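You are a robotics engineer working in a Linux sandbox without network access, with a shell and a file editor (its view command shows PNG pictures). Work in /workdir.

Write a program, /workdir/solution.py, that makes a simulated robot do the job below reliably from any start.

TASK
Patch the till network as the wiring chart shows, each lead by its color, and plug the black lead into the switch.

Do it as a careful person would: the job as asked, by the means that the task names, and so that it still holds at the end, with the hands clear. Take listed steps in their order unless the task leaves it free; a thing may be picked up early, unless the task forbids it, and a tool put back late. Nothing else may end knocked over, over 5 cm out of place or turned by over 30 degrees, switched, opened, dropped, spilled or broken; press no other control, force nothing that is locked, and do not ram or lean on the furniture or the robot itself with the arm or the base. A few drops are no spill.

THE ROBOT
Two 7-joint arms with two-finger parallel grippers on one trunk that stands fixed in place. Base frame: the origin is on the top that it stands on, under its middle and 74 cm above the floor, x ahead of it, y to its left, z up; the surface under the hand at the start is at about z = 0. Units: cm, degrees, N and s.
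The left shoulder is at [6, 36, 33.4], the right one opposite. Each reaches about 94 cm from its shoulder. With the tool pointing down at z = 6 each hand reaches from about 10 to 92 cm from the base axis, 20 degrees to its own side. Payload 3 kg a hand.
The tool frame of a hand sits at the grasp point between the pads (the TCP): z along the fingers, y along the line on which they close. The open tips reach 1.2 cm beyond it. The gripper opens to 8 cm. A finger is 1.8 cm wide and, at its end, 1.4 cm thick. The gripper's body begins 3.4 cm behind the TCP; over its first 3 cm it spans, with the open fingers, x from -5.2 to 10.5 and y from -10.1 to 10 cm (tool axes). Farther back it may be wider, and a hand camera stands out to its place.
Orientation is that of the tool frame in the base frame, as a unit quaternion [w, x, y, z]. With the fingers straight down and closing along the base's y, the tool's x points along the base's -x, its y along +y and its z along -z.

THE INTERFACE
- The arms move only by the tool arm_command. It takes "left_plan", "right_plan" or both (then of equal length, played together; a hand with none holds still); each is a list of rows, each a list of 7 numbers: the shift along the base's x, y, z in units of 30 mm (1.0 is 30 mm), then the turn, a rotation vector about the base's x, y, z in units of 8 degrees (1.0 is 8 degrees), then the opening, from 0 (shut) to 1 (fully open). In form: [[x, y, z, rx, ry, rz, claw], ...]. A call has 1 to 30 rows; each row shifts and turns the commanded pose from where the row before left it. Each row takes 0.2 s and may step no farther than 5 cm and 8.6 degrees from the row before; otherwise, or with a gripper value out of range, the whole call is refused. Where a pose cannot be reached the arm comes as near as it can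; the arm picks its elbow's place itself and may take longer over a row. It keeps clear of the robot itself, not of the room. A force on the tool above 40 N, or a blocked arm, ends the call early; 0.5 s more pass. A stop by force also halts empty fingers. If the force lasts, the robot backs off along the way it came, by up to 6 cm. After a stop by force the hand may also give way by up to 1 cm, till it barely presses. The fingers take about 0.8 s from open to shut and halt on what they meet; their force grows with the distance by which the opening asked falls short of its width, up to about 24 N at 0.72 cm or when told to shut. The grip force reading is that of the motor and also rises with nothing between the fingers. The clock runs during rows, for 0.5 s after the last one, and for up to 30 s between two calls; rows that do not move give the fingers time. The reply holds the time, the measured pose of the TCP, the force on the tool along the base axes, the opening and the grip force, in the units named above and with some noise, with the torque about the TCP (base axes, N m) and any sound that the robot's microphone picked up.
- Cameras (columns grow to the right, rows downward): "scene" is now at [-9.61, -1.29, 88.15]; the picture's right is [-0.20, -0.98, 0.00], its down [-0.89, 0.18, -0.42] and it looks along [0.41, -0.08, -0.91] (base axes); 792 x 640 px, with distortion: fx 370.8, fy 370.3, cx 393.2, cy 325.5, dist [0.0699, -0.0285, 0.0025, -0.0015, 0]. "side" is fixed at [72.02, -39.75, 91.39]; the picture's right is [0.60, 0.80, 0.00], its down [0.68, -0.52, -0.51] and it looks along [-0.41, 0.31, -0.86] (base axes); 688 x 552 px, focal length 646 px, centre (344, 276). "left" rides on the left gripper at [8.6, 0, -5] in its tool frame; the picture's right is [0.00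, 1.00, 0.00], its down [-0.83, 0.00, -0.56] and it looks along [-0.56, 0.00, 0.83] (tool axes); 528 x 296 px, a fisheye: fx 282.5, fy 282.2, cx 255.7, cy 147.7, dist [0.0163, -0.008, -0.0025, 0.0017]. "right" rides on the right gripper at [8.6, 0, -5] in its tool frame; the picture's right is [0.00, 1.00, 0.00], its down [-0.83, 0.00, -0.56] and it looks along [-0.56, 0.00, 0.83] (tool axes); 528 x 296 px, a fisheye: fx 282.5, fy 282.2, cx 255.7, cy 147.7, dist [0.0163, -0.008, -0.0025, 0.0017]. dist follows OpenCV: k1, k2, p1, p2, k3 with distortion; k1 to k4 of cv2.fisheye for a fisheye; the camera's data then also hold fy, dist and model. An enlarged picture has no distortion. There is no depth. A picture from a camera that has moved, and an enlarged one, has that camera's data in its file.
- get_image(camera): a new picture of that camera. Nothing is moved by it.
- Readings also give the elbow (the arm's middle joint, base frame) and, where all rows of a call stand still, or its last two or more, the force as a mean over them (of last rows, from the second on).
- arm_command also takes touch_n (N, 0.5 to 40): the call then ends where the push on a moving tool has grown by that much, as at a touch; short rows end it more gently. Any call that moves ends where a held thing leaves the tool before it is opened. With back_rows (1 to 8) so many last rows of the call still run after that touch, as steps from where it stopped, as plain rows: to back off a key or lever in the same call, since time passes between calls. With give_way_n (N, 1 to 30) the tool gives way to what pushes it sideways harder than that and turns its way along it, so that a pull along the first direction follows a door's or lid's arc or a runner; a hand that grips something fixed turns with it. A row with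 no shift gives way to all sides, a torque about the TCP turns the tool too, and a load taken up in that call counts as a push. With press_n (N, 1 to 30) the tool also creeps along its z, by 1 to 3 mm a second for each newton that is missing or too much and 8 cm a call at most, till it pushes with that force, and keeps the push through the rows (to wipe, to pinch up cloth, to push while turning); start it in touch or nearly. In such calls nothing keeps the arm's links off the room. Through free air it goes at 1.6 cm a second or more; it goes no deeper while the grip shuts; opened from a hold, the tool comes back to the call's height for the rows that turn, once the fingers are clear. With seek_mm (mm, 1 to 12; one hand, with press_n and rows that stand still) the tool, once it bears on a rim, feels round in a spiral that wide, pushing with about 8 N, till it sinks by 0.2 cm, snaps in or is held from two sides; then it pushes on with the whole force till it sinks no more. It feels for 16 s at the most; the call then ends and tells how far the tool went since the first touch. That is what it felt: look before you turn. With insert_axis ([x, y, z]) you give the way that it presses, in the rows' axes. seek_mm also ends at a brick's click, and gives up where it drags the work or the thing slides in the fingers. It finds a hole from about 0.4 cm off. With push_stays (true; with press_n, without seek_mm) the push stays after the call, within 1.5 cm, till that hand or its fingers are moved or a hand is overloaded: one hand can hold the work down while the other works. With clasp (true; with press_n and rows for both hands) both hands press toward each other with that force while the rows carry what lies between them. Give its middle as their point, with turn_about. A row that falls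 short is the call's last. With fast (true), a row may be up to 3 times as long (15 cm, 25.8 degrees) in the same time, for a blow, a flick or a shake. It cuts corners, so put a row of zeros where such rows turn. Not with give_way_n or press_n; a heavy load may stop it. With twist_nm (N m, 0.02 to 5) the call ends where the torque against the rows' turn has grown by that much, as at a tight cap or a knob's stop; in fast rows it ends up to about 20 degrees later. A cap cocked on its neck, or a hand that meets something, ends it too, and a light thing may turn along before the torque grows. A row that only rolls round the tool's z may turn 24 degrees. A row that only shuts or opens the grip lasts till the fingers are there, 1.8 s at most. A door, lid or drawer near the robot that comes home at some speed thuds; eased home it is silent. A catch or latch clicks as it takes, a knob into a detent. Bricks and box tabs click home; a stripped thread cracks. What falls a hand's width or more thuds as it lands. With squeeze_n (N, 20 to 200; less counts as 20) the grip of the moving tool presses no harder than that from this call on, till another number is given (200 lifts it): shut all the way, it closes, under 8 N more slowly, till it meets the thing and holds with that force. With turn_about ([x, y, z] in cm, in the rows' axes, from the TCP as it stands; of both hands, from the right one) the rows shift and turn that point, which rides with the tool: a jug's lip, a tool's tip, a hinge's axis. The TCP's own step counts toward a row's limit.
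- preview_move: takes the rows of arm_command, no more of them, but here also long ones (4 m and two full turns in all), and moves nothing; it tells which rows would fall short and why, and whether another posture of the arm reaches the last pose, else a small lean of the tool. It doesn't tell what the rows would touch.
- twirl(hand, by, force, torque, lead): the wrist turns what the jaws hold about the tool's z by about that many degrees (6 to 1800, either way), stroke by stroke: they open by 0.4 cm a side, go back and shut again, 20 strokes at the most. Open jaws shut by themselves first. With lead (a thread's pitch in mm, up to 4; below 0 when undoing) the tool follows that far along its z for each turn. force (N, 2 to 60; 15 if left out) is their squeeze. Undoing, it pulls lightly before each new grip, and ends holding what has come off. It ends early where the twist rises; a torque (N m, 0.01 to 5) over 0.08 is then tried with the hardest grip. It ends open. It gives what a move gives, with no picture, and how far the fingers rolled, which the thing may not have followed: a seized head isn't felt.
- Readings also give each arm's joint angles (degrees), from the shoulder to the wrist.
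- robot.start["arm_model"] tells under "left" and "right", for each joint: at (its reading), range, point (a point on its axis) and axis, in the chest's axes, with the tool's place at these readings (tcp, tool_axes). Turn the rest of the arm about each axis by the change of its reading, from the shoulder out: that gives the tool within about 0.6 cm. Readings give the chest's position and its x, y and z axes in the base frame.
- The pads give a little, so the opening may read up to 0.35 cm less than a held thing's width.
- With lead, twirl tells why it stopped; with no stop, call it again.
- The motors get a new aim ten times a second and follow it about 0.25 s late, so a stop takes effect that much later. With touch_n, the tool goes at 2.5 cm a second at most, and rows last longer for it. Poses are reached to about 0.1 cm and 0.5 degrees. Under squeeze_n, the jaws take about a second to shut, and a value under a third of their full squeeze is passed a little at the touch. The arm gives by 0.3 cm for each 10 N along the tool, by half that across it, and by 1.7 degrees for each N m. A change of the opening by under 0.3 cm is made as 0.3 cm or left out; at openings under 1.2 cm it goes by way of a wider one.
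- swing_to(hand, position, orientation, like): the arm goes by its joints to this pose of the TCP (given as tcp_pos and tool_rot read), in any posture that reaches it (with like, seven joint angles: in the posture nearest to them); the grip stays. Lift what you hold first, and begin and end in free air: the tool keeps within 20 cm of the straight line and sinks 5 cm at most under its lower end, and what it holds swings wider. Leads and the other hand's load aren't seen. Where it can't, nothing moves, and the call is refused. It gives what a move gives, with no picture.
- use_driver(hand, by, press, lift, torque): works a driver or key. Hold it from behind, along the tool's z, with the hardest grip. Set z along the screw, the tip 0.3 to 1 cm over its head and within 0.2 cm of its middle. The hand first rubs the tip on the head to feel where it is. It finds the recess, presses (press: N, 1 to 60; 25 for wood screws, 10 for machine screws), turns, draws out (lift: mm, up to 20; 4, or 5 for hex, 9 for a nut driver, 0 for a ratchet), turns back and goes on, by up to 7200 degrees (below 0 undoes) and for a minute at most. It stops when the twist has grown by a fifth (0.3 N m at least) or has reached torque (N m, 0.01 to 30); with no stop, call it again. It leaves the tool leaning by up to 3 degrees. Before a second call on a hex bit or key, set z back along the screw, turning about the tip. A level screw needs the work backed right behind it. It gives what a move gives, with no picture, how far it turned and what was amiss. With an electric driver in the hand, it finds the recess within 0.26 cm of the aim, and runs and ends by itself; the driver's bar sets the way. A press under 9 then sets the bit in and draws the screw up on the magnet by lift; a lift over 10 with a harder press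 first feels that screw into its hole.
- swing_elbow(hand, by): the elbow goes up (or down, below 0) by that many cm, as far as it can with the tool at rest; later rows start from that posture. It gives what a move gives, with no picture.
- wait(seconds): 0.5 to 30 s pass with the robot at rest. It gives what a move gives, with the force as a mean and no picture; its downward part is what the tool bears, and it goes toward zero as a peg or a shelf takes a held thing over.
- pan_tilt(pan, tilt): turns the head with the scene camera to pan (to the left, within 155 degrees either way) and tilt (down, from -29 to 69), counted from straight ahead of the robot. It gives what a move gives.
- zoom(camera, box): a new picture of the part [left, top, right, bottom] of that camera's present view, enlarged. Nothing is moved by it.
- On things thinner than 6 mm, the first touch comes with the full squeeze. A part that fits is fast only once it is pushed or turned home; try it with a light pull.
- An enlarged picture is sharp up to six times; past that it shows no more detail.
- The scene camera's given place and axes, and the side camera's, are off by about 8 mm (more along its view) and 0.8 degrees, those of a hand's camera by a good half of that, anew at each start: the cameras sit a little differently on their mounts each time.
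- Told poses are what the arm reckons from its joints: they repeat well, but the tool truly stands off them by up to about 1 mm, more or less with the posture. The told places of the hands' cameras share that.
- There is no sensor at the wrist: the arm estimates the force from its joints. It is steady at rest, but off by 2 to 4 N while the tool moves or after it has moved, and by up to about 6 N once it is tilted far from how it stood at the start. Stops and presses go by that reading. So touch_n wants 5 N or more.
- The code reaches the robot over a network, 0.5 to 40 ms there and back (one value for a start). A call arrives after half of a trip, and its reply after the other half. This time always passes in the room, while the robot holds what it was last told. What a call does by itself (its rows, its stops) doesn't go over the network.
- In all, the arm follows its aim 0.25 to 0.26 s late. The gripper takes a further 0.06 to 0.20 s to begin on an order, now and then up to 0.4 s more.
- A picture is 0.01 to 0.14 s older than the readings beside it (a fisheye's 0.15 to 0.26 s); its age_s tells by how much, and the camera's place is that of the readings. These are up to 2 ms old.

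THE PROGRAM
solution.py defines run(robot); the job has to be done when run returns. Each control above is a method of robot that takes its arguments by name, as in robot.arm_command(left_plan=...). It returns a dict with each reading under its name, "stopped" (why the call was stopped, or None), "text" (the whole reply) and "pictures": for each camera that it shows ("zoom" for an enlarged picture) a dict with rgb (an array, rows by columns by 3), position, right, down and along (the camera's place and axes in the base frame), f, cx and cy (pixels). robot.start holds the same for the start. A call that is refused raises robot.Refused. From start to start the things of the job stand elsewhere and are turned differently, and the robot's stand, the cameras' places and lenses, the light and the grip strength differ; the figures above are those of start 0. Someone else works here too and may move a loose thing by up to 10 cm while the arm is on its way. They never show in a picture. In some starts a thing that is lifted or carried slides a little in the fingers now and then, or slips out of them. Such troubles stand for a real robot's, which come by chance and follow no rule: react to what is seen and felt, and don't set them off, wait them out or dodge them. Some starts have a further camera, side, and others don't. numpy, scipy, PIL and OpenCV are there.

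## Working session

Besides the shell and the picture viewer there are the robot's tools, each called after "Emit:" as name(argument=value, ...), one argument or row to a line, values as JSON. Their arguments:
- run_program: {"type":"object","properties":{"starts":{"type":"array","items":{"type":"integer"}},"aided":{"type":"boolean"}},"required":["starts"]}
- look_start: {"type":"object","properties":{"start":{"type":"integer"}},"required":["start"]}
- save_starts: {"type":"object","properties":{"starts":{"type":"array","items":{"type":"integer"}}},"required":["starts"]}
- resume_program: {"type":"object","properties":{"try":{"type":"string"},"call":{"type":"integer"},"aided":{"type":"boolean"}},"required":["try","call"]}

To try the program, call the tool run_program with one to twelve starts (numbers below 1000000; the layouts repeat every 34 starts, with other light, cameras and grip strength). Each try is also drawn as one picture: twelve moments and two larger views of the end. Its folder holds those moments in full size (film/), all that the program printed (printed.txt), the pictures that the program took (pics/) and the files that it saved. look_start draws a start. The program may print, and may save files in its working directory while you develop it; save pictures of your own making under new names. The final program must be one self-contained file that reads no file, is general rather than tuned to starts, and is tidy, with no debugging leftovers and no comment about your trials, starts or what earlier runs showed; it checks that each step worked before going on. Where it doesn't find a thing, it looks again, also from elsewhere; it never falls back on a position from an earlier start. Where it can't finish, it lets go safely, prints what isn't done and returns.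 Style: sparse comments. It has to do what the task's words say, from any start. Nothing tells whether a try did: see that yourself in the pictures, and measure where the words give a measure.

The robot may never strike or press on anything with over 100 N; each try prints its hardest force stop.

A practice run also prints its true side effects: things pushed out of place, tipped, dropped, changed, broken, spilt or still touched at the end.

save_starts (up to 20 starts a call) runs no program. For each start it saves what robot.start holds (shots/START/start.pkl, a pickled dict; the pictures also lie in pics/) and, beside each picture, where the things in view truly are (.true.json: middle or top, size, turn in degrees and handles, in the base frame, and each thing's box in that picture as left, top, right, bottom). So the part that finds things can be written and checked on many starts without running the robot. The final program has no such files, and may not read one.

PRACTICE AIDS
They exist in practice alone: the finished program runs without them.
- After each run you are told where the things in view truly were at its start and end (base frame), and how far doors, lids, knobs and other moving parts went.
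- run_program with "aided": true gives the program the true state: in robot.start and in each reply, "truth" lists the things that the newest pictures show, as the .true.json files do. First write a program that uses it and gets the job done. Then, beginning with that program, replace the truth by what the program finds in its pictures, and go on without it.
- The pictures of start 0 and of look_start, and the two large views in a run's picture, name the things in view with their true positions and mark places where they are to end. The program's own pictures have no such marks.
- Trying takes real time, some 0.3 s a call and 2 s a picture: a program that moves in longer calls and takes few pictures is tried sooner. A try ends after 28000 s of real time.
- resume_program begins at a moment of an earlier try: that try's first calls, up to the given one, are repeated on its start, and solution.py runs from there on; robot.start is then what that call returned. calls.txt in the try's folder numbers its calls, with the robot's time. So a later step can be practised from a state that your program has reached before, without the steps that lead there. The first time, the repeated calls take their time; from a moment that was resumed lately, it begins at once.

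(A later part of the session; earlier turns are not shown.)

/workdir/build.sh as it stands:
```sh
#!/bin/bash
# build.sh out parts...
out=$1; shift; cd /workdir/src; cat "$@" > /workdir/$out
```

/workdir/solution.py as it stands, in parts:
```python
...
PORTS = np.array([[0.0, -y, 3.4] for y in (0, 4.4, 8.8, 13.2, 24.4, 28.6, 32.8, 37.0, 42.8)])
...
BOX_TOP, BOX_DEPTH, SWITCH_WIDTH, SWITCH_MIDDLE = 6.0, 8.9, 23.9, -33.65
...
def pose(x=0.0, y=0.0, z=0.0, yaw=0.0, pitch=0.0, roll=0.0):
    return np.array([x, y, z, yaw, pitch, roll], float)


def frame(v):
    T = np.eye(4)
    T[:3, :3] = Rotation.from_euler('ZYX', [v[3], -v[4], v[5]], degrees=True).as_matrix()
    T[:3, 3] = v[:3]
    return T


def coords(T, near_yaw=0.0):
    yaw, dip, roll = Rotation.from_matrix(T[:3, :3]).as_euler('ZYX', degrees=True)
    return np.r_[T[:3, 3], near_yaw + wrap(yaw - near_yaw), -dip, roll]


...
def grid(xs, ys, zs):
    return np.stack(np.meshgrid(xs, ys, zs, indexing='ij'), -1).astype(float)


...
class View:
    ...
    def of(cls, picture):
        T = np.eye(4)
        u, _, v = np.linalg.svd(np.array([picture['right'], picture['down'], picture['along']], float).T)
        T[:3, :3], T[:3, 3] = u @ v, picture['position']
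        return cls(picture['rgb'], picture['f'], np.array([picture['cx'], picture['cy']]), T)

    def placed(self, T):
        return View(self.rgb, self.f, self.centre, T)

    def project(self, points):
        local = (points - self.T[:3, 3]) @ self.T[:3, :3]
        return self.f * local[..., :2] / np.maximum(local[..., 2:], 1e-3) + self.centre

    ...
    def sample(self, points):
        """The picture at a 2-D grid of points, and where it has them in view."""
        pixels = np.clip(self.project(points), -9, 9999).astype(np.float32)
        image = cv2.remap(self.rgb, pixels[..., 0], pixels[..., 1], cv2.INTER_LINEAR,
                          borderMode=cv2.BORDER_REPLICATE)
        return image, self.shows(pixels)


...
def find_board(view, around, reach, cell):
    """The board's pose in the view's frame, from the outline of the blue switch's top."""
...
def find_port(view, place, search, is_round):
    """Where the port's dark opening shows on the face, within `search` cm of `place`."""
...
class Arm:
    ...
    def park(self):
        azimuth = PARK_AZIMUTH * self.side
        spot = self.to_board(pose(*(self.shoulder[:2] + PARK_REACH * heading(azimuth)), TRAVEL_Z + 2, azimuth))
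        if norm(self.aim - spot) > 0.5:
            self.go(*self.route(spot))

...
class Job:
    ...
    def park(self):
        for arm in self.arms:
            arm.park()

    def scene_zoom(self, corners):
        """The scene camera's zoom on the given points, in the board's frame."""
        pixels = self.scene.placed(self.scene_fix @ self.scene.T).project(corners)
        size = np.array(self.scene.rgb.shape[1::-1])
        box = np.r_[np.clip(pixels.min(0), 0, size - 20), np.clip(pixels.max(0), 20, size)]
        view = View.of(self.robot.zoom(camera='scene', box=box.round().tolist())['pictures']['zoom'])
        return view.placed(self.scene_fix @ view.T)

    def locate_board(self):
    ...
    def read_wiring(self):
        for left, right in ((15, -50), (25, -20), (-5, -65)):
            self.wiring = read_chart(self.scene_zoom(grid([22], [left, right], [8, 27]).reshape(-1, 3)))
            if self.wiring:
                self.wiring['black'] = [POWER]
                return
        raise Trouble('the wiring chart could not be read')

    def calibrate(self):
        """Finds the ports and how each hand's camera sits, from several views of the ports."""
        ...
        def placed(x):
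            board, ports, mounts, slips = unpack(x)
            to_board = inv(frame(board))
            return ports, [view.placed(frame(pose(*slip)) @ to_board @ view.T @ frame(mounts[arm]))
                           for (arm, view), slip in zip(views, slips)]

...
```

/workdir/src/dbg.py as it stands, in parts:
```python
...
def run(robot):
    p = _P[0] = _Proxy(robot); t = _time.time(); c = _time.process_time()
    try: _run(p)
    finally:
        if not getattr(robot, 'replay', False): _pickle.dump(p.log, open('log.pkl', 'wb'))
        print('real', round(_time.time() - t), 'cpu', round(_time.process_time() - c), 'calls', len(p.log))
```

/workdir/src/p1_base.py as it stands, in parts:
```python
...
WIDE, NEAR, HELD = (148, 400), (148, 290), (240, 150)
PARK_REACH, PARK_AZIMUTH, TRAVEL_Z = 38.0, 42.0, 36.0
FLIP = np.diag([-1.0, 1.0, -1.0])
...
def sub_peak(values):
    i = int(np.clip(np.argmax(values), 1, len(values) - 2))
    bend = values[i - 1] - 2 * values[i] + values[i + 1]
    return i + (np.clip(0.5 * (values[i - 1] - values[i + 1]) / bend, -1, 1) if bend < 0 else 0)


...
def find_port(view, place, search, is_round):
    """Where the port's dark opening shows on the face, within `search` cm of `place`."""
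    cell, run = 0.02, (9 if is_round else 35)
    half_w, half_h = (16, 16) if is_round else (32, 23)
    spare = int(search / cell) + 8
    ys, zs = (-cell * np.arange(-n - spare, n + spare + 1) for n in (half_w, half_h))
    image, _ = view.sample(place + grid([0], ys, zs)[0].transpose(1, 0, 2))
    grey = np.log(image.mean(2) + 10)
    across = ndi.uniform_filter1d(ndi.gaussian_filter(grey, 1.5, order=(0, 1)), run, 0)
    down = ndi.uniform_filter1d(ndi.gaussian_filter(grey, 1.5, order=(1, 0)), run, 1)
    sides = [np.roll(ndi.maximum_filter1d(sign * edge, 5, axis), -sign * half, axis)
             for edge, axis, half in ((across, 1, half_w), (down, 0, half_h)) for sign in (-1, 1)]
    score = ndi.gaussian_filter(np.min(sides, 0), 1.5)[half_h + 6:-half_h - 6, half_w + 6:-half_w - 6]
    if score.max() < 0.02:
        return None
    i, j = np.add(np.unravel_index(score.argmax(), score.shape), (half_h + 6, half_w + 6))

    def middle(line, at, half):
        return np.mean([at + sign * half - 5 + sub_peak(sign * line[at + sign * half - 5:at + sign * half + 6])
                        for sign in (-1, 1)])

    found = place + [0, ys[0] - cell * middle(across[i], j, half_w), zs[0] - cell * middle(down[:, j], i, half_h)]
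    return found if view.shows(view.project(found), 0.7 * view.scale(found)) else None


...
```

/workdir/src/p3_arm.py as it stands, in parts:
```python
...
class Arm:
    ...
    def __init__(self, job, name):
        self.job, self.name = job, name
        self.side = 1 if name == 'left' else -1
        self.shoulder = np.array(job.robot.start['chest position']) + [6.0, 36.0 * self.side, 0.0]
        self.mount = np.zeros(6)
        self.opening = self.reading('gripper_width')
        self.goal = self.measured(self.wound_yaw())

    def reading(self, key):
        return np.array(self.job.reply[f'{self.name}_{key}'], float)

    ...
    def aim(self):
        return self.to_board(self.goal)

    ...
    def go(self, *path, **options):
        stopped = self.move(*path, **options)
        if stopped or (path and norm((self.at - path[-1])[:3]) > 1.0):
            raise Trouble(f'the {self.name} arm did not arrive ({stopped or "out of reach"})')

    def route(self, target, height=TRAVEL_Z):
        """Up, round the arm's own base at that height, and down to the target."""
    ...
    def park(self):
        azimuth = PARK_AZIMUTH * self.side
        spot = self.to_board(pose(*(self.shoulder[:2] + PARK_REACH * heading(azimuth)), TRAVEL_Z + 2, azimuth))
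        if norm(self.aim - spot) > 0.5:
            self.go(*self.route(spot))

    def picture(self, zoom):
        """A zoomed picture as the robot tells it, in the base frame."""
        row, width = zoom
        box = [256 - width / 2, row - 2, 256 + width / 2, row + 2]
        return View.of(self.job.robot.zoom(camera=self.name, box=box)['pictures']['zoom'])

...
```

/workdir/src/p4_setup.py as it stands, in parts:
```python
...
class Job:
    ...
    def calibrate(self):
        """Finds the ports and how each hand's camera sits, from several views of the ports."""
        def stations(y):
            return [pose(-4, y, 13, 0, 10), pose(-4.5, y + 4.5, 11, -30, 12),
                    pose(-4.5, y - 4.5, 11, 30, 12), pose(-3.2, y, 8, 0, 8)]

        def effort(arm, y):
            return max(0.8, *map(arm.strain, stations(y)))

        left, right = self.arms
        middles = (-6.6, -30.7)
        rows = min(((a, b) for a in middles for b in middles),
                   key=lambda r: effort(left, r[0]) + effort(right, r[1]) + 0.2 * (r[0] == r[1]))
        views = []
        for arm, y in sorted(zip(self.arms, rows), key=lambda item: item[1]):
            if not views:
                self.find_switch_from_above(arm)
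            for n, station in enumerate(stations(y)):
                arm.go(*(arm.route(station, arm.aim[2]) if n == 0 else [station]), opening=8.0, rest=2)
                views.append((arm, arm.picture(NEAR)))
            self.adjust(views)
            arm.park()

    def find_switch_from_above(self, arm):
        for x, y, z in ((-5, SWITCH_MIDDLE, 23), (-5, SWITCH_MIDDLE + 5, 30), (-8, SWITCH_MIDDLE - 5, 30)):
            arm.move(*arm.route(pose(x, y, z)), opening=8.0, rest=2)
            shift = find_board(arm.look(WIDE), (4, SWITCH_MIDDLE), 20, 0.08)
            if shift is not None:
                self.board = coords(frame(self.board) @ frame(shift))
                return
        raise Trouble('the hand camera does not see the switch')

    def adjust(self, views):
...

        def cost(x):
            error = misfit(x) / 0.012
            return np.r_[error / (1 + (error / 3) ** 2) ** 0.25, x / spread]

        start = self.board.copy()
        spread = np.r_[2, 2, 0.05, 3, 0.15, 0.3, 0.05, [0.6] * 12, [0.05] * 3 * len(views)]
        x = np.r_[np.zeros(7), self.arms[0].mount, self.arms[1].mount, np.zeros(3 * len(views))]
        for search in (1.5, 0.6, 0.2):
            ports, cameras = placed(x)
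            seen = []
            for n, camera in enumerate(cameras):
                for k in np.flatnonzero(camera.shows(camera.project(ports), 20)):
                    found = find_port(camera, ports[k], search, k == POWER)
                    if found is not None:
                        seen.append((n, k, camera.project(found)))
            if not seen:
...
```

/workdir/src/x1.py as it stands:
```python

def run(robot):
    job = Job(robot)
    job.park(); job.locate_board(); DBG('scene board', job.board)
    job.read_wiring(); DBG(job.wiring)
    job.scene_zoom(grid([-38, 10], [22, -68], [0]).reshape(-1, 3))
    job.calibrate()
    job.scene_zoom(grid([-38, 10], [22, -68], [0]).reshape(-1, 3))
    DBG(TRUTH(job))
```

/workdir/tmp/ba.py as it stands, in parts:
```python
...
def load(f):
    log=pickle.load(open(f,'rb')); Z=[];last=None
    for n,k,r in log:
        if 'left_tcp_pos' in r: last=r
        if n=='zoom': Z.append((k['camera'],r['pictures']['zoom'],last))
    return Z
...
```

View /workdir/tmp/a.png

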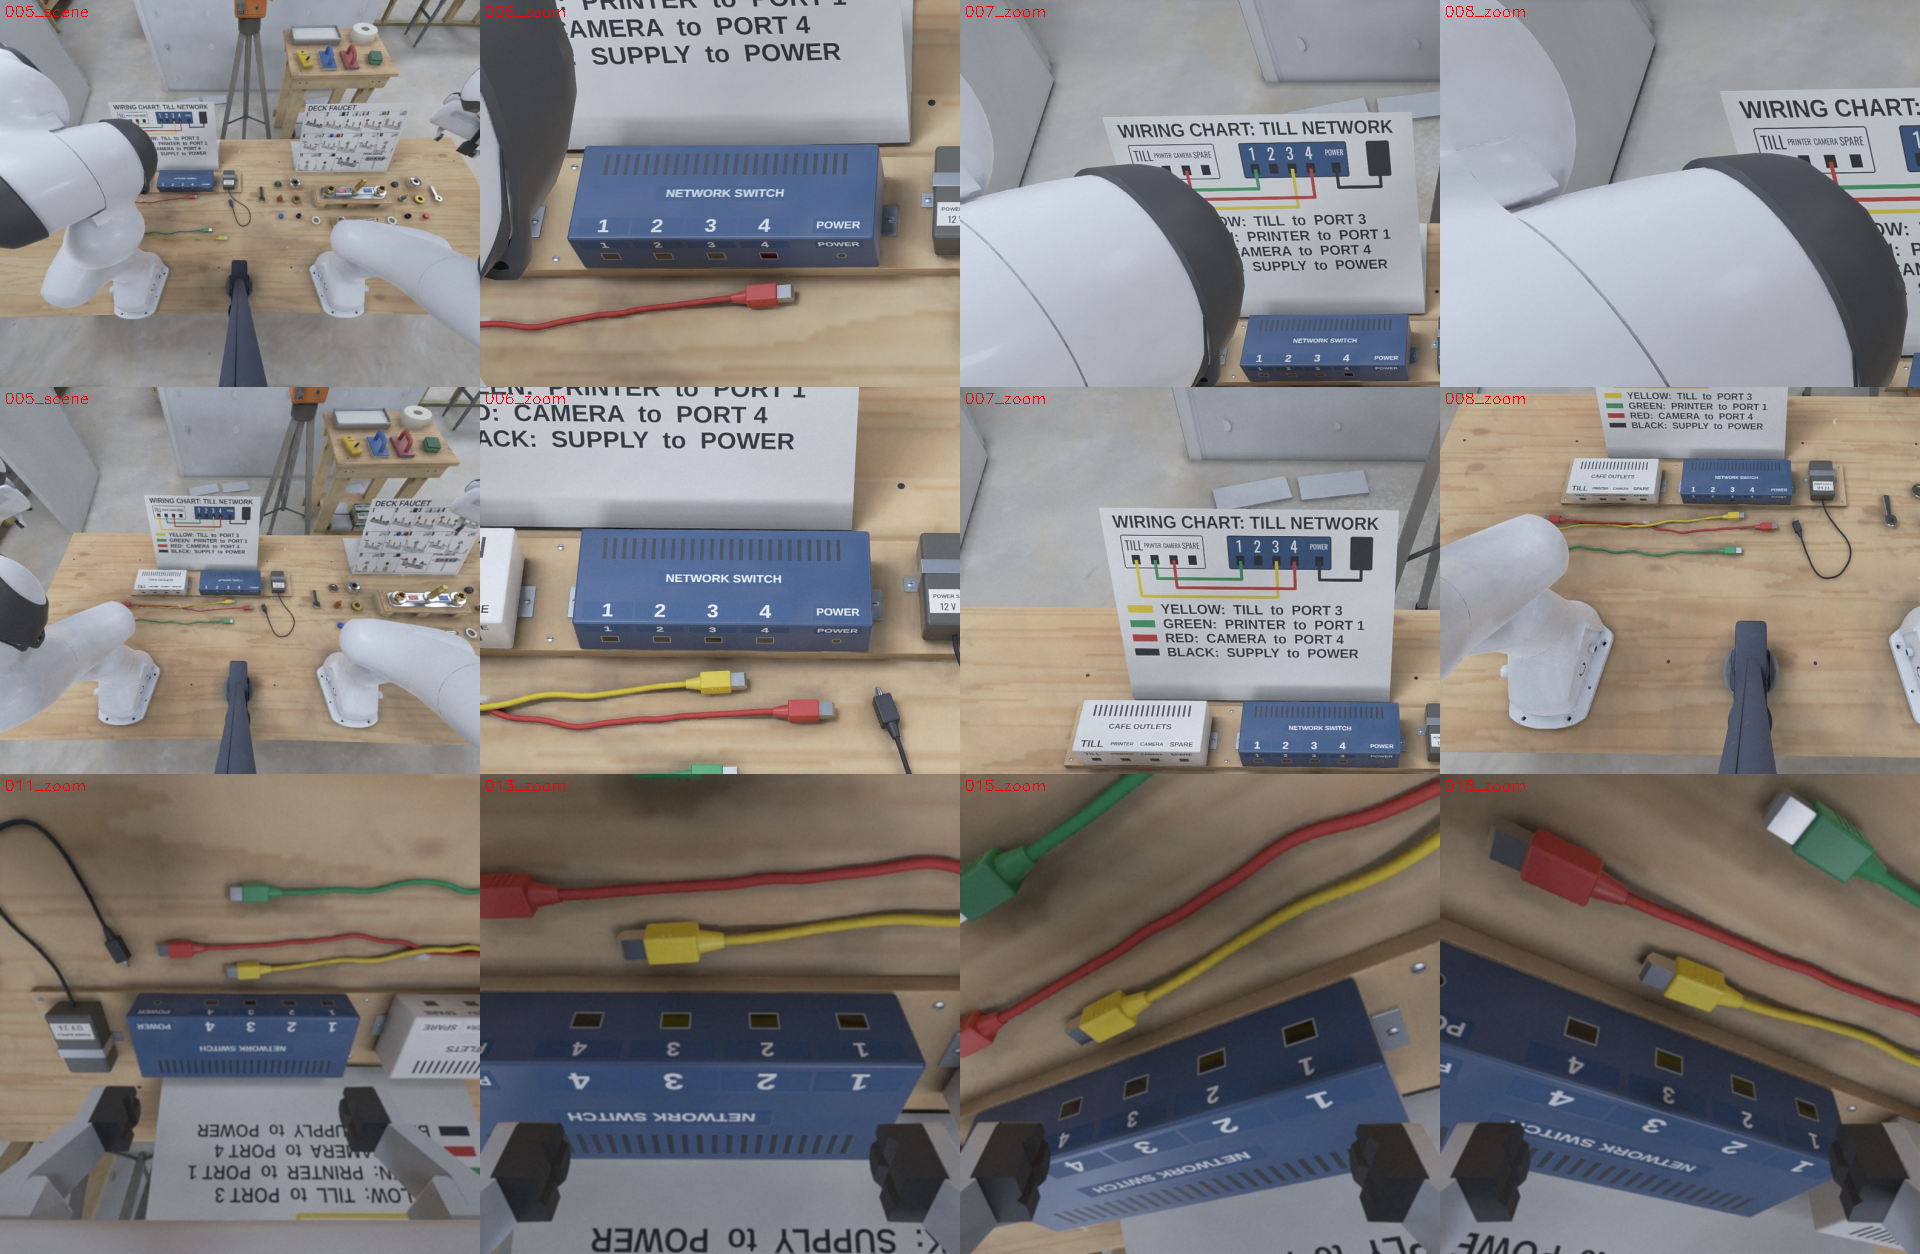

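```bash
cd /workdir; cat > tmp/replay.py <<'E'
import pickle, sys, runpy, numpy as np
class Refused(Exception): pass
class End(BaseException): pass
class Fake:
    replay=True; Refused=Refused
    def __init__(s,run,upto=None):
        s.log=pickle.load(open(f'{run}/log.pkl','rb')); s.start=s.log[0][2]; s.i=0; s.upto=upto or len(s.log)-1
    def __getattr__(s,n):
        def f(**k):
            s.i+=1
            if s.i>s.upto: raise End()
            m,kk,r=s.log[s.i]
            if m!=n: print('DIVERGED at',s.i,m,n); raise End()
            if isinstance(r,str): raise Refused(r)
            return r
        return f
E
python3 - <<'E'
import sys; sys.path.insert(0,'tmp')
from replay import *
import solution as S
from solution import *
r=Fake('runs/008_start27'); job=Job(r); job.park(); job.locate_board(); job.read_wiring(); job.scene_zoom(grid([-38, 10], [22, -68], [0]).reshape(-1, 3))
fp=S.find_port
def dbg(view,place,search,rnd):
    o=fp(view,place,search,rnd); print(place,o); return o
S.find_port=dbg
print(job.board)
try: job.calibrate()
except Trouble as e: print(e)
print(job.board)
for n,k,r in Fake('runs/008_start8').log[:5]: 
    print(n,r['left_joint angles'] if 'left_joint angles' in r else '',r.get('right_joint angles'))
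E
```

```text
Traceback (most recent call last):
  File "<stdin>", line 5, in <module>
  File "/workdir/tmp/replay.py", line 7, in __init__
    s.log=pickle.load(open(f'{run}/log.pkl','rb')); s.start=s.log[0][2]; s.i=0; s.upto=upto or len(s.log)-1
                      ~~~~^^^^^^^^^^^^^^^^^^^^^^^
FileNotFoundError: [Errno 2] No such file or directory: 'runs/008_start27/log.pkl'
```

```bash
cd /workdir; ls -la runs/008_start27 runs/008_start8 runs/007_start0; cat runs/008_start27/calls.txt; cat runs/008_start27/printed.txt | head -5
```

```text
runs/007_start0:
total 21472
drwxr-xr-x  4 agent agent     4096 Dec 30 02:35 .
drwxr-xr-x 11 agent agent     4096 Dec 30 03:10 ..
-rw-r--r--  1 agent agent     1824 Jan  1  1970 calls.txt
drwxr-xr-x  2 agent agent     4096 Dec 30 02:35 film
-rw-r--r--  1 agent agent  1408590 Jan  1  1970 film.png
-rw-r--r--  1 agent agent 20527863 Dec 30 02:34 log.pkl
drwxr-xr-x  2 agent agent     4096 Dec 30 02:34 pics
-rw-r--r--  1 agent agent    16596 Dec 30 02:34 printed.txt
-rw-r--r--  1 agent agent     5356 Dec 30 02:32 solution.py

runs/008_start27:
total 1056
drwxr-xr-x  4 agent agent    4096 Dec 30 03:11 .
drwxr-xr-x 11 agent agent    4096 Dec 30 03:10 ..
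-rw-r--r--  1 agent agent     297 Jan  1  1970 calls.txt
drwxr-xr-x  2 agent agent    4096 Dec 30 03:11 film
-rw-r--r--  1 agent agent 1031329 Jan  1  1970 film.png
drwxr-xr-x  2 agent agent    4096 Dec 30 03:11 pics
-rw-r--r--  1 agent agent     764 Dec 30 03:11 printed.txt
-rw-r--r--  1 agent agent   24300 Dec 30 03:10 solution.py

runs/008_start8:
total 1068
drwxr-xr-x  4 agent agent    4096 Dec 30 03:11 .
drwxr-xr-x 11 agent agent    4096 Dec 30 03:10 ..
-rw-r--r--  1 agent agent     127 Jan  1  1970 calls.txt
drwxr-xr-x  2 agent agent    4096 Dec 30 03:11 film
-rw-r--r--  1 agent agent 1041254 Jan  1  1970 film.png
drwxr-xr-x  2 agent agent    4096 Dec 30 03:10 pics
-rw-r--r--  1 agent agent     662 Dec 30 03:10 printed.txt
-rw-r--r--  1 agent agent   24300 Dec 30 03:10 solution.py
1 2.2 s arm_command
2 6.5 s arm_command
3 7.7 s pan_tilt
4 7.7 s get_image
5 7.8 s zoom
6 7.9 s zoom
7 8.1 s zoom
8 13.0 s arm_command
9 13.1 s zoom
10 15.3 s arm_command
11 15.3 s zoom
12 17.0 s arm_command
13 17.1 s zoom
14 19.6 s arm_command
15 19.6 s zoom
16 21.6 s arm_command
17 21.6 s zoom
[5 8s] scene board [32.   36.76  0.    0.   -0.    0.  ]
[6 8s] {'yellow': [0, 6], 'green': [1, 4], 'red': [2, 7], 'black': [8]}
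real 23 cpu 1 calls 18
Traceback (most recent call last):
```

```bash
cd /workdir; sed -i "s/if not getattr(robot, 'replay', False):/if getattr(robot, 'replay', False) is not True:/" src/dbg.py
cat > tmp/util.py <<'E'
import json, cv2, numpy as np
def pic(S,f):
    j=json.load(open(f[:-4]+'.json')); j['rgb']=np.ascontiguousarray(cv2.imread(f)[...,::-1]); return S.View.of(j)
def save(f,*ims,cols=4,w=480):
    out=[]
    for im in ims:
        if im.ndim==2: im=np.repeat(im[...,None],3,2)
        im=np.ascontiguousarray(np.clip(im,0,255).astype(np.uint8)); out.append(cv2.resize(im,(w,int(im.shape[0]*w/im.shape[1])),interpolation=cv2.INTER_AREA))
    rows=[]
    for i in range(0,len(out),cols):
        g=out[i:i+cols]; r=np.zeros((max(x.shape[0] for x in g),w*cols,3),np.uint8)
        for j,x in enumerate(g): r[:x.shape[0],j*w:(j+1)*w]=x
        rows.append(r)
    cv2.imwrite(f,np.vstack(rows)[...,::-1])
E
python3 - <<'E'
import sys; sys.path.insert(0,'tmp')
import solution as S
from solution import *
from util import *
import glob
fs=sorted(glob.glob('runs/008_start27/pics/01*.png')); print(fs)
b=pose(32,36.76)
v=pic(S,fs[0]); v=v.placed(inv(frame(b))@v.T); sh=find_board(v,(4,SWITCH_MIDDLE),20,0.08); print(sh)
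b=coords(frame(b)@frame(sh)); ims=[]
for f in fs[1:]:
    v=pic(S,f); v=v.placed(inv(frame(b))@v.T)
    im=v.rgb.copy()
    for p in v.project(PORTS): cv2.circle(im,tuple(p.astype(int)),4,(255,0,0),1)
    ims.append(im); print([find_port(v,p,1.5,False) for p in PORTS[4:8]])
ys=-0.02*np.arange(-150,151); zs=-0.02*np.arange(-100,101)
ims.append(v.sample(PORTS[5]+grid([0],ys,zs)[0].transpose(1,0,2))[0])
save('tmp/a.png',*ims,cols=3,w=528)
E
```

```text
['runs/008_start27/pics/011_zoom.png', 'runs/008_start27/pics/013_zoom.png', 'runs/008_start27/pics/015_zoom.png', 'runs/008_start27/pics/018_zoom.png']
[1.84 0.32 0.   0.   0.   0.  ]
[None, None, None, None]
[None, None, None, None]
[None, None, None, None]
```

View /workdir/tmp/a.png

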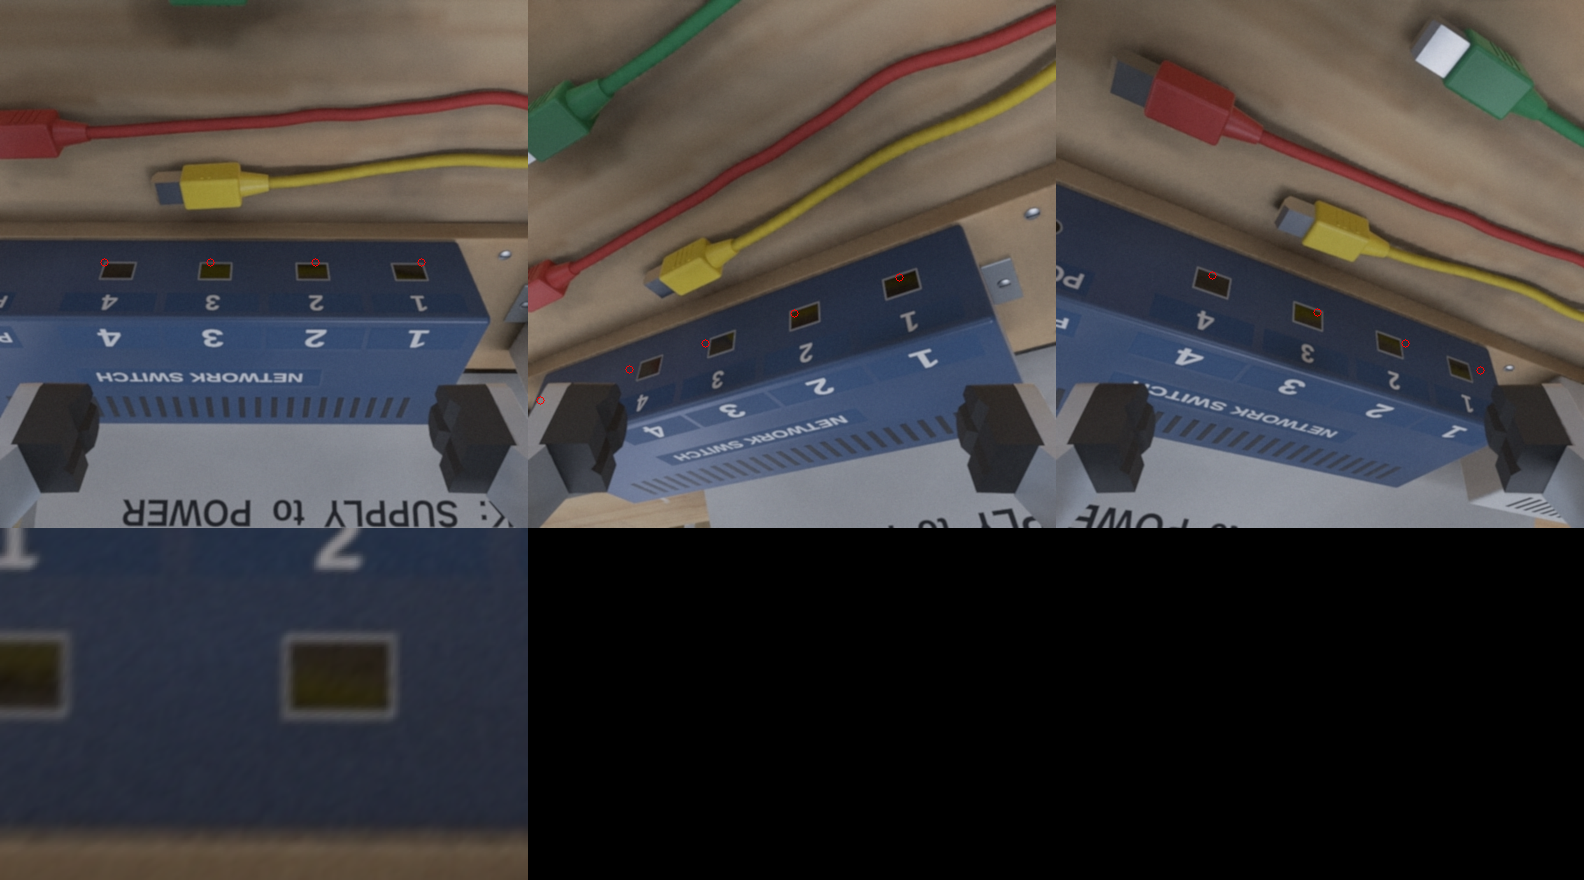

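```bash
cd /workdir/src; python3 - <<'E'
s=open('p1_base.py').read()
s=s.replace("spare = int(search / cell) + 8","slack = 5 if search > 1 else 3\n    edge_room = slack + 4\n    spare = int(search / cell) + edge_room")
s=s.replace("ndi.maximum_filter1d(sign * edge, 5, axis)","ndi.maximum_filter1d(sign * edge, 2 * slack + 1, axis)")
s=s.replace("""    score = ndi.gaussian_filter(np.min(sides, 0), 1.5)[half_h + 6:-half_h - 6, half_w + 6:-half_w - 6]
""","""    top, left = half_h + edge_room, half_w + edge_room
    score = ndi.gaussian_filter(np.min(sides, 0), 1.5)[top:-top, left:-left]
""")
s=s.replace("(half_h + 6, half_w + 6))","(top, left))")
s=s.replace("""        return np.mean([at + sign * half - 5 + sub_peak(sign * line[at + sign * half - 5:at + sign * half + 6])
                        for sign in (-1, 1)])
""","""        starts = {sign: at + sign * half - edge_room for sign in (-1, 1)}
        return np.mean([n + sub_peak(sign * line[n:n + 2 * edge_room + 1]) for sign, n in starts.items()])
""")
s=s.replace("PARK_REACH, PARK_AZIMUTH, TRAVEL_Z = 38.0, 42.0, 36.0","PARK_REACH, PARK_AZIMUTH, TRAVEL_Z = 40.0, 42.0, 34.0\nPARK_JOINTS = [-PARK_AZIMUTH, -27.0, 0.0, 140.0, 0.0, 67.0, 0.0]")
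open('p1_base.py','w').write(s)
s=open('p3_arm.py').read()
s=s.replace("self.opening = self.reading('gripper_width')","self.opening = min(8.0, float(self.reading('gripper_width')))")
s=s.replace("TRAVEL_Z + 2, azimuth","TRAVEL_Z + 4, azimuth")
s=s.replace("""            self.go(*self.route(spot))
""","""            self.go(*self.route(spot))
        # The elbow drifts from move to move, and would come to hide the bench from the scene camera.
        if np.abs(self.reading('joint angles') - PARK_JOINTS).max() > 22:
            orientation = np.roll(Rotation.from_matrix(frame(self.goal)[:3, :3] @ FLIP).as_quat(), 1)
            self.job.reply = self.job.robot.swing_to(hand=self.name, position=self.goal[:3].tolist(),
                                                     orientation=orientation.tolist(), like=PARK_JOINTS)
""")
open('p3_arm.py','w').write(s)
s=open('p4_setup.py').read()
s=s.replace("((-5, SWITCH_MIDDLE, 23), (-5, SWITCH_MIDDLE + 5, 30), (-8, SWITCH_MIDDLE - 5, 30))","((2, SWITCH_MIDDLE, 30), (-5, SWITCH_MIDDLE + 5, 30), (-8, SWITCH_MIDDLE - 5, 25))")
s=s.replace("arm.go(*(arm.route(station, arm.aim[2]) if n == 0 else [station]), opening=8.0, rest=2)","arm.go(*(arm.route(station, 30) if n == 0 else [station]), opening=8.0, rest=2)")
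s=s.replace("for search in (1.5, 0.6, 0.2):","for search in (1.6, 1.1, 0.2):")
open('p4_setup.py','w').write(s)
E
cd ..; ./build.sh solution.py p1_base.py p3_arm.py p4_setup.py x1.py dbg.py
python3 - <<'E'
import sys; sys.path.insert(0,'tmp')
import solution as S
from solution import *
from util import *
import glob
fs=sorted(glob.glob('runs/008_start27/pics/01*.png'))
b=pose(33.84,37.08)
for f in fs[1:]:
    v=pic(S,f); v=v.placed(inv(frame(b))@v.T)
    print([find_port(v,p,1.5,False) for p in PORTS[4:8]])
E
```

```text
[array([  0.  , -25.02,   3.88]), array([  0.  , -28.79,   3.87]), array([  0.  , -32.57,   3.85]), array([  0.  , -36.37,   3.83])]
[array([  0.  , -24.41,   3.7 ]), array([  0.  , -28.18,   3.68]), array([  0.  , -31.98,   3.66]), array([  0.  , -35.78,   3.63])]
[array([  0.  , -25.73,   3.73]), array([  0.  , -29.46,   3.72]), array([  0.  , -33.21,   3.71]), array([  0.  , -36.97,   3.7 ])]
```

Emit:
run_program(
  starts=[7,8,27,11],
)

```text
start 7: the program ran to its end; ended at 58 s after 32 calls; force stops 0; side effects: none; picture: runs/009_start7/film.png
truly, at the start (base frame, cm): yellow patch lead middle [32.3, -29.1, 0.3]; yellow plug middle [17.5, -10.4, 0.7], turned 38.0 degrees; yellow plug middle [47.2, -47.9, 0.7], turned -141.0 degrees; green patch lead middle [24.1, -23.3, 0.4]; green plug middle [7.0, -6.6, 0.7], turned 44.0 degrees; green plug middle [42.1, -39.0, 0.7], turned -125.0 degrees; red patch lead middle [30.4, -11.0, 0.3]; red plug middle [11.8, 4.0, 0.7], turned 51.0 degrees; red plug middle [49.0, -26.0, 0.7], turned -129.0 degrees; black power lead middle [54.0, -40.0, 0.6]; black plug middle [52.6, -32.1, 0.7], turned -30.0 degrees; wiring chart middle [56.3, 3.0, 13.3], turned -43.0 degrees
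truly, at the end (base frame, cm): yellow patch lead middle [32.3, -29.1, 0.3]; yellow plug middle [17.5, -10.4, 0.7], turned 38.0 degrees; yellow plug middle [47.2, -47.9, 0.7], turned -141.0 degrees; green patch lead middle [24.1, -23.3, 0.4]; green plug middle [7.0, -6.6, 0.7], turned 44.0 degrees; green plug middle [42.1, -39.0, 0.7], turned -125.0 degrees; red patch lead middle [30.4, -11.0, 0.3]; red plug middle [11.8, 4.0, 0.7], turned 51.0 degrees; red plug middle [49.0, -26.0, 0.7], turned -129.0 degrees; black power lead middle [54.0, -40.0, 0.6]; black plug middle [52.6, -32.1, 0.7], turned -30.0 degrees
[6 10s] scene board [23.54  6.43  0.   45.   -0.    0.  ]
[7 10s] {'yellow': [0, 6], 'green': [1, 4], 'red': [2, 7], 'black': [8]}
[18 25s] adjust 16 16 0.001 [22.76  4.68  0.   44.93  0.    0.  ] [0.   0.03 0.  ] [ 0.17  0.03  0.53 -0.55  0.14 -0.03 -0.    0.    0.    0.   -0.    0.  ] 0.045
[29 48s] adjust 32 32 0.001 [22.89  4.69  0.01 44.81  0.    0.  ] [-0.02  0.11  0.  ] [ 0.2   0.04  0.53 -0.46  0.21 -0.03 -0.09 -0.11  0.88  0.11 -0.31  0.51] 0.047
[32 58s] []
real 46 cpu 3 calls 33

start 8: the program ran to its end; ended at 53 s after 32 calls; force stops 0; side effects: none; picture: runs/009_start8/film.png
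truly, at the start (base frame, cm): yellow patch lead middle [18.7, 30.4, 0.3]; yellow plug middle [19.1, 54.3, 0.7], turned -1.0 degrees; yellow plug middle [18.2, 6.5, 0.7], turned 179.0 degrees; green patch lead middle [21.1, 36.9, 0.3]; green plug middle [20.3, 60.8, 0.7], turned 2.0 degrees; green plug middle [21.7, 13.0, 0.7], turned -178.0 degrees; red patch lead middle [35.1, 44.1, 0.3]; red plug middle [32.9, 67.9, 0.7], turned 5.0 degrees; red plug middle [37.4, 20.3, 0.7], turned -175.0 degrees; black power lead middle [30.8, -0.4, 0.6]; black plug middle [34.7, 3.8, 0.7], turned -71.0 degrees; wiring chart middle [61.6, 30.8, 13.3], turned -89.0 degrees; faucet lever middle [38.6, -10.2, 0.8], turned 0.0 degrees; chrome spout nut middle [43.6, -18.0, 0.6], turned -90.0 degrees; line laser power switch middle [98.4, -1.0, 44.4], turned to -0.0 degrees (shut 0.0, open 50.0); red valve cartridge middle [35.8, -18.0, 2.7], turned -70.0 degrees
truly, at the end (base frame, cm): yellow patch lead middle [18.7, 30.4, 0.3]; yellow plug middle [19.1, 54.3, 0.7], turned -1.0 degrees; yellow plug middle [18.2, 6.5, 0.7], turned 179.0 degrees; green patch lead middle [21.1, 36.9, 0.3]; green plug middle [20.3, 60.8, 0.7], turned 2.0 degrees; green plug middle [21.7, 13.0, 0.7], turned -178.0 degrees; red patch lead middle [35.1, 44.1, 0.3]; red plug middle [32.9, 67.9, 0.7], turned 5.0 degrees; red plug middle [37.4, 20.3, 0.7], turned -175.0 degrees; black power lead middle [30.8, -0.4, 0.6]; black plug middle [34.7, 3.8, 0.7], turned -71.0 degrees; blue valve cartridge middle [35.8, -70.5, 2.7], turned -120.0 degrees; chrome valve cover middle [43.6, -78.0, 1.6], turned -90.0 degrees; swing spout middle [24.5, -47.8, 3.5], turned 0.0 degrees; faucet leaflet middle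 [60.4, -48.0, 13.3], turned -90.0 degrees; faucet lever middle [38.6, -85.8, 0.8], turned 0.0 degrees
truly, parts that move: line laser power switch turns from 0 (shut) to 50 (open) degrees: -0 at the start, -0 to -0 on the way, -0 at the end
[7 12s] scene board [39.52 57.06  0.    0.46 -0.    0.  ]
[8 12s] {'yellow': [0, 6], 'green': [1, 4], 'red': [2, 7], 'black': [8]}
[19 28s] adjust 15 15 0.001 [39.36 57.15 -0.01  0.11  0.    0.  ] [ 0.    0.   -0.01] [ 0.   -0.    0.   -0.   -0.    0.    0.01  0.71 -0.76  0.04 -0.09  0.12] 0.012
[29 46s] adjust 31 31 0.002 [39.27 57.06 -0.01  0.12  0.    0.  ] [ 0.07  0.08 -0.01] [ 0.38  0.04  0.24 -0.3  -0.4   0.41  0.    0.69 -0.76  0.03 -0.11  0.12] 0.018
[32 53s] []
real 41 cpu 3 calls 33

start 27: the program crashed; ended at 40 s after 23 calls; force stops 0; side effects: none; picture: runs/009_start27/film.png
truly, at the start (base frame, cm): yellow patch lead middle [29.9, 27.3, 0.5]; yellow plug middle [28.8, 51.2, 0.7], turned 0.0 degrees; yellow plug middle [32.0, 3.5, 0.7], turned -176.0 degrees; green patch lead middle [23.6, 27.8, 0.3]; green plug middle [23.2, 51.7, 0.7], turned 1.0 degrees; green plug middle [23.8, 3.9, 0.7], turned -179.0 degrees; red patch lead middle [29.4, 20.2, 0.4]; red plug middle [30.8, 44.0, 0.7], turned -5.0 degrees; red plug middle [29.5, -3.7, 0.7], turned -178.0 degrees; black power lead middle [25.1, -16.4, 0.6]; black plug middle [30.0, -9.6, 0.7], turned -73.0 degrees; wiring chart middle [56.7, 13.5, 13.3], turned -90.0 degrees
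truly, at the end (base frame, cm): yellow patch lead middle [29.9, 27.3, 0.5]; yellow plug middle [28.8, 51.2, 0.7], turned 0.0 degrees; yellow plug middle [32.0, 3.5, 0.7], turned -176.0 degrees; green patch lead middle [23.6, 27.8, 0.3]; green plug middle [23.2, 51.7, 0.7], turned 1.0 degrees; green plug middle [23.8, 3.9, 0.7], turned -179.0 degrees; red patch lead middle [29.4, 20.2, 0.4]; red plug middle [30.8, 44.0, 0.7], turned -5.0 degrees; red plug middle [29.5, -3.7, 0.7], turned -178.0 degrees; black power lead middle [25.1, -16.4, 0.6]; black plug middle [30.0, -9.6, 0.7], turned -73.0 degrees; wiring chart middle [56.7, 13.5, 13.3], turned -90.0 degrees
[6 9s] scene board [32.   36.75  0.    0.   -0.    0.  ]
[7 9s] {'yellow': [0, 6], 'green': [1, 4], 'red': [2, 7], 'black': [8]}
[18 23s] adjust 16 16 0.002 [34.81 37.14 -0.   -0.29  0.    0.  ] [ 0.  0. -0.] [ 0.01  0.14 -1.11 -0.01 -0.09 -0.12  0.    0.    0.   -0.    0.   -0.  ] 0.018
real 30 cpu 1 calls 24
Traceback (most recent call last):
  File "solution.py", line 538, in run
    try: _run(p)
         ~~~~^^^
  File "solution.py", line 504, in run
    job.calibrate()
    ~~~~~~~~~~~~~^^
  File "solution.py", line 440, in calibrate
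    arm.go(*(arm.route(station, 30) if n == 0 else [station]), opening=8.0, rest=2)
    ~~~~~~^^^^^^^^^^^^^^^^^^^^^^^^^^^^^^^^^^^^^^^^^^^^^^^^^^^^^^^^^^^^^^^^^^^^^^^^^
  File "solution.py", line 339, in go
    raise Trouble(f'the {self.name} arm did not arrive ({stopped or "out of reach"})')
<run_path>.Trouble: the right arm did not arrive (out of reach)

start 11: the program ran to its end; ended at 53 s after 31 calls; force stops 0; side effects: none; picture: runs/009_start11/film.png
truly, at the start (base frame, cm): yellow patch lead middle [25.6, 8.4, 0.3]; yellow plug middle [25.6, 32.3, 0.7], turned 0.0 degrees; yellow plug middle [25.6, -15.5, 0.7], turned 180.0 degrees; green patch lead middle [20.0, -5.1, 0.3]; green plug middle [22.4, 18.7, 0.7], turned -6.0 degrees; green plug middle [17.5, -28.9, 0.7], turned 174.0 degrees; red patch lead middle [38.0, 4.2, 0.3]; red plug middle [37.3, 28.0, 0.7], turned 2.0 degrees; red plug middle [38.7, -19.7, 0.7], turned -178.0 degrees; black power lead middle [29.8, -30.7, 0.6]; black plug middle [31.7, -26.0, 0.7], turned -68.0 degrees; wiring chart middle [61.7, 0.5, 13.3], turned -89.0 degrees; faucet lever middle [38.6, -40.2, 0.8], turned 0.0 degrees; chrome spout nut middle [43.6, -48.0, 0.6], turned -90.0 degrees
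truly, at the end (base frame, cm): yellow patch lead middle [25.6, 8.4, 0.3]; yellow plug middle [25.6, 32.3, 0.7], turned 0.0 degrees; yellow plug middle [25.6, -15.5, 0.7], turned 180.0 degrees; green patch lead middle [20.0, -5.1, 0.3]; green plug middle [22.4, 18.7, 0.7], turned -6.0 degrees; green plug middle [17.5, -28.9, 0.7], turned 174.0 degrees; red patch lead middle [38.0, 4.2, 0.3]; red plug middle [37.3, 28.0, 0.7], turned 2.0 degrees; red plug middle [38.7, -19.7, 0.7], turned -178.0 degrees; black power lead middle [29.8, -30.7, 0.6]; black plug middle [31.7, -26.0, 0.7], turned -68.0 degrees; chrome valve cover middle [43.6, -55.5, 1.6], turned -90.0 degrees; bonnet nut middle [35.8, -55.5, 0.8], turned -90.0 degrees; swing spout middle [24.5, -77.8, 3.5], turned 0.0 degrees; rubber valve seat middle [28.0, -55.5, 0.8], turned -90.0 degrees; white bearing ring middle [26.0, -62.5, 0.4], turned -90.0 degrees
[6 9s] scene board [40.4  26.37  0.    0.   -0.    0.  ]
[7 9s] {'yellow': [0, 6], 'green': [1, 4], 'red': [2, 7], 'black': [8]}
[18 23s] adjust 16 16 0.001 [39.03 27.22  0.    0.57  0.    0.  ] [ 0.   -0.01  0.  ] [-0.05 -0.01  0.33 -0.08  0.37  0.23 -0.    0.    0.    0.    0.   -0.  ] 0.03
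[28 43s] adjust 32 32 0.001 [39.51 27.04  0.01 -0.07  0.    0.  ] [-0.12  0.19  0.  ] [ 0.09  0.01  0.34  0.37  0.77  0.22 -0.27  0.28 -0.06 -0.24  0.15 -0.09] 0.032
[31 53s] []
real 41 cpu 3 calls 32
```

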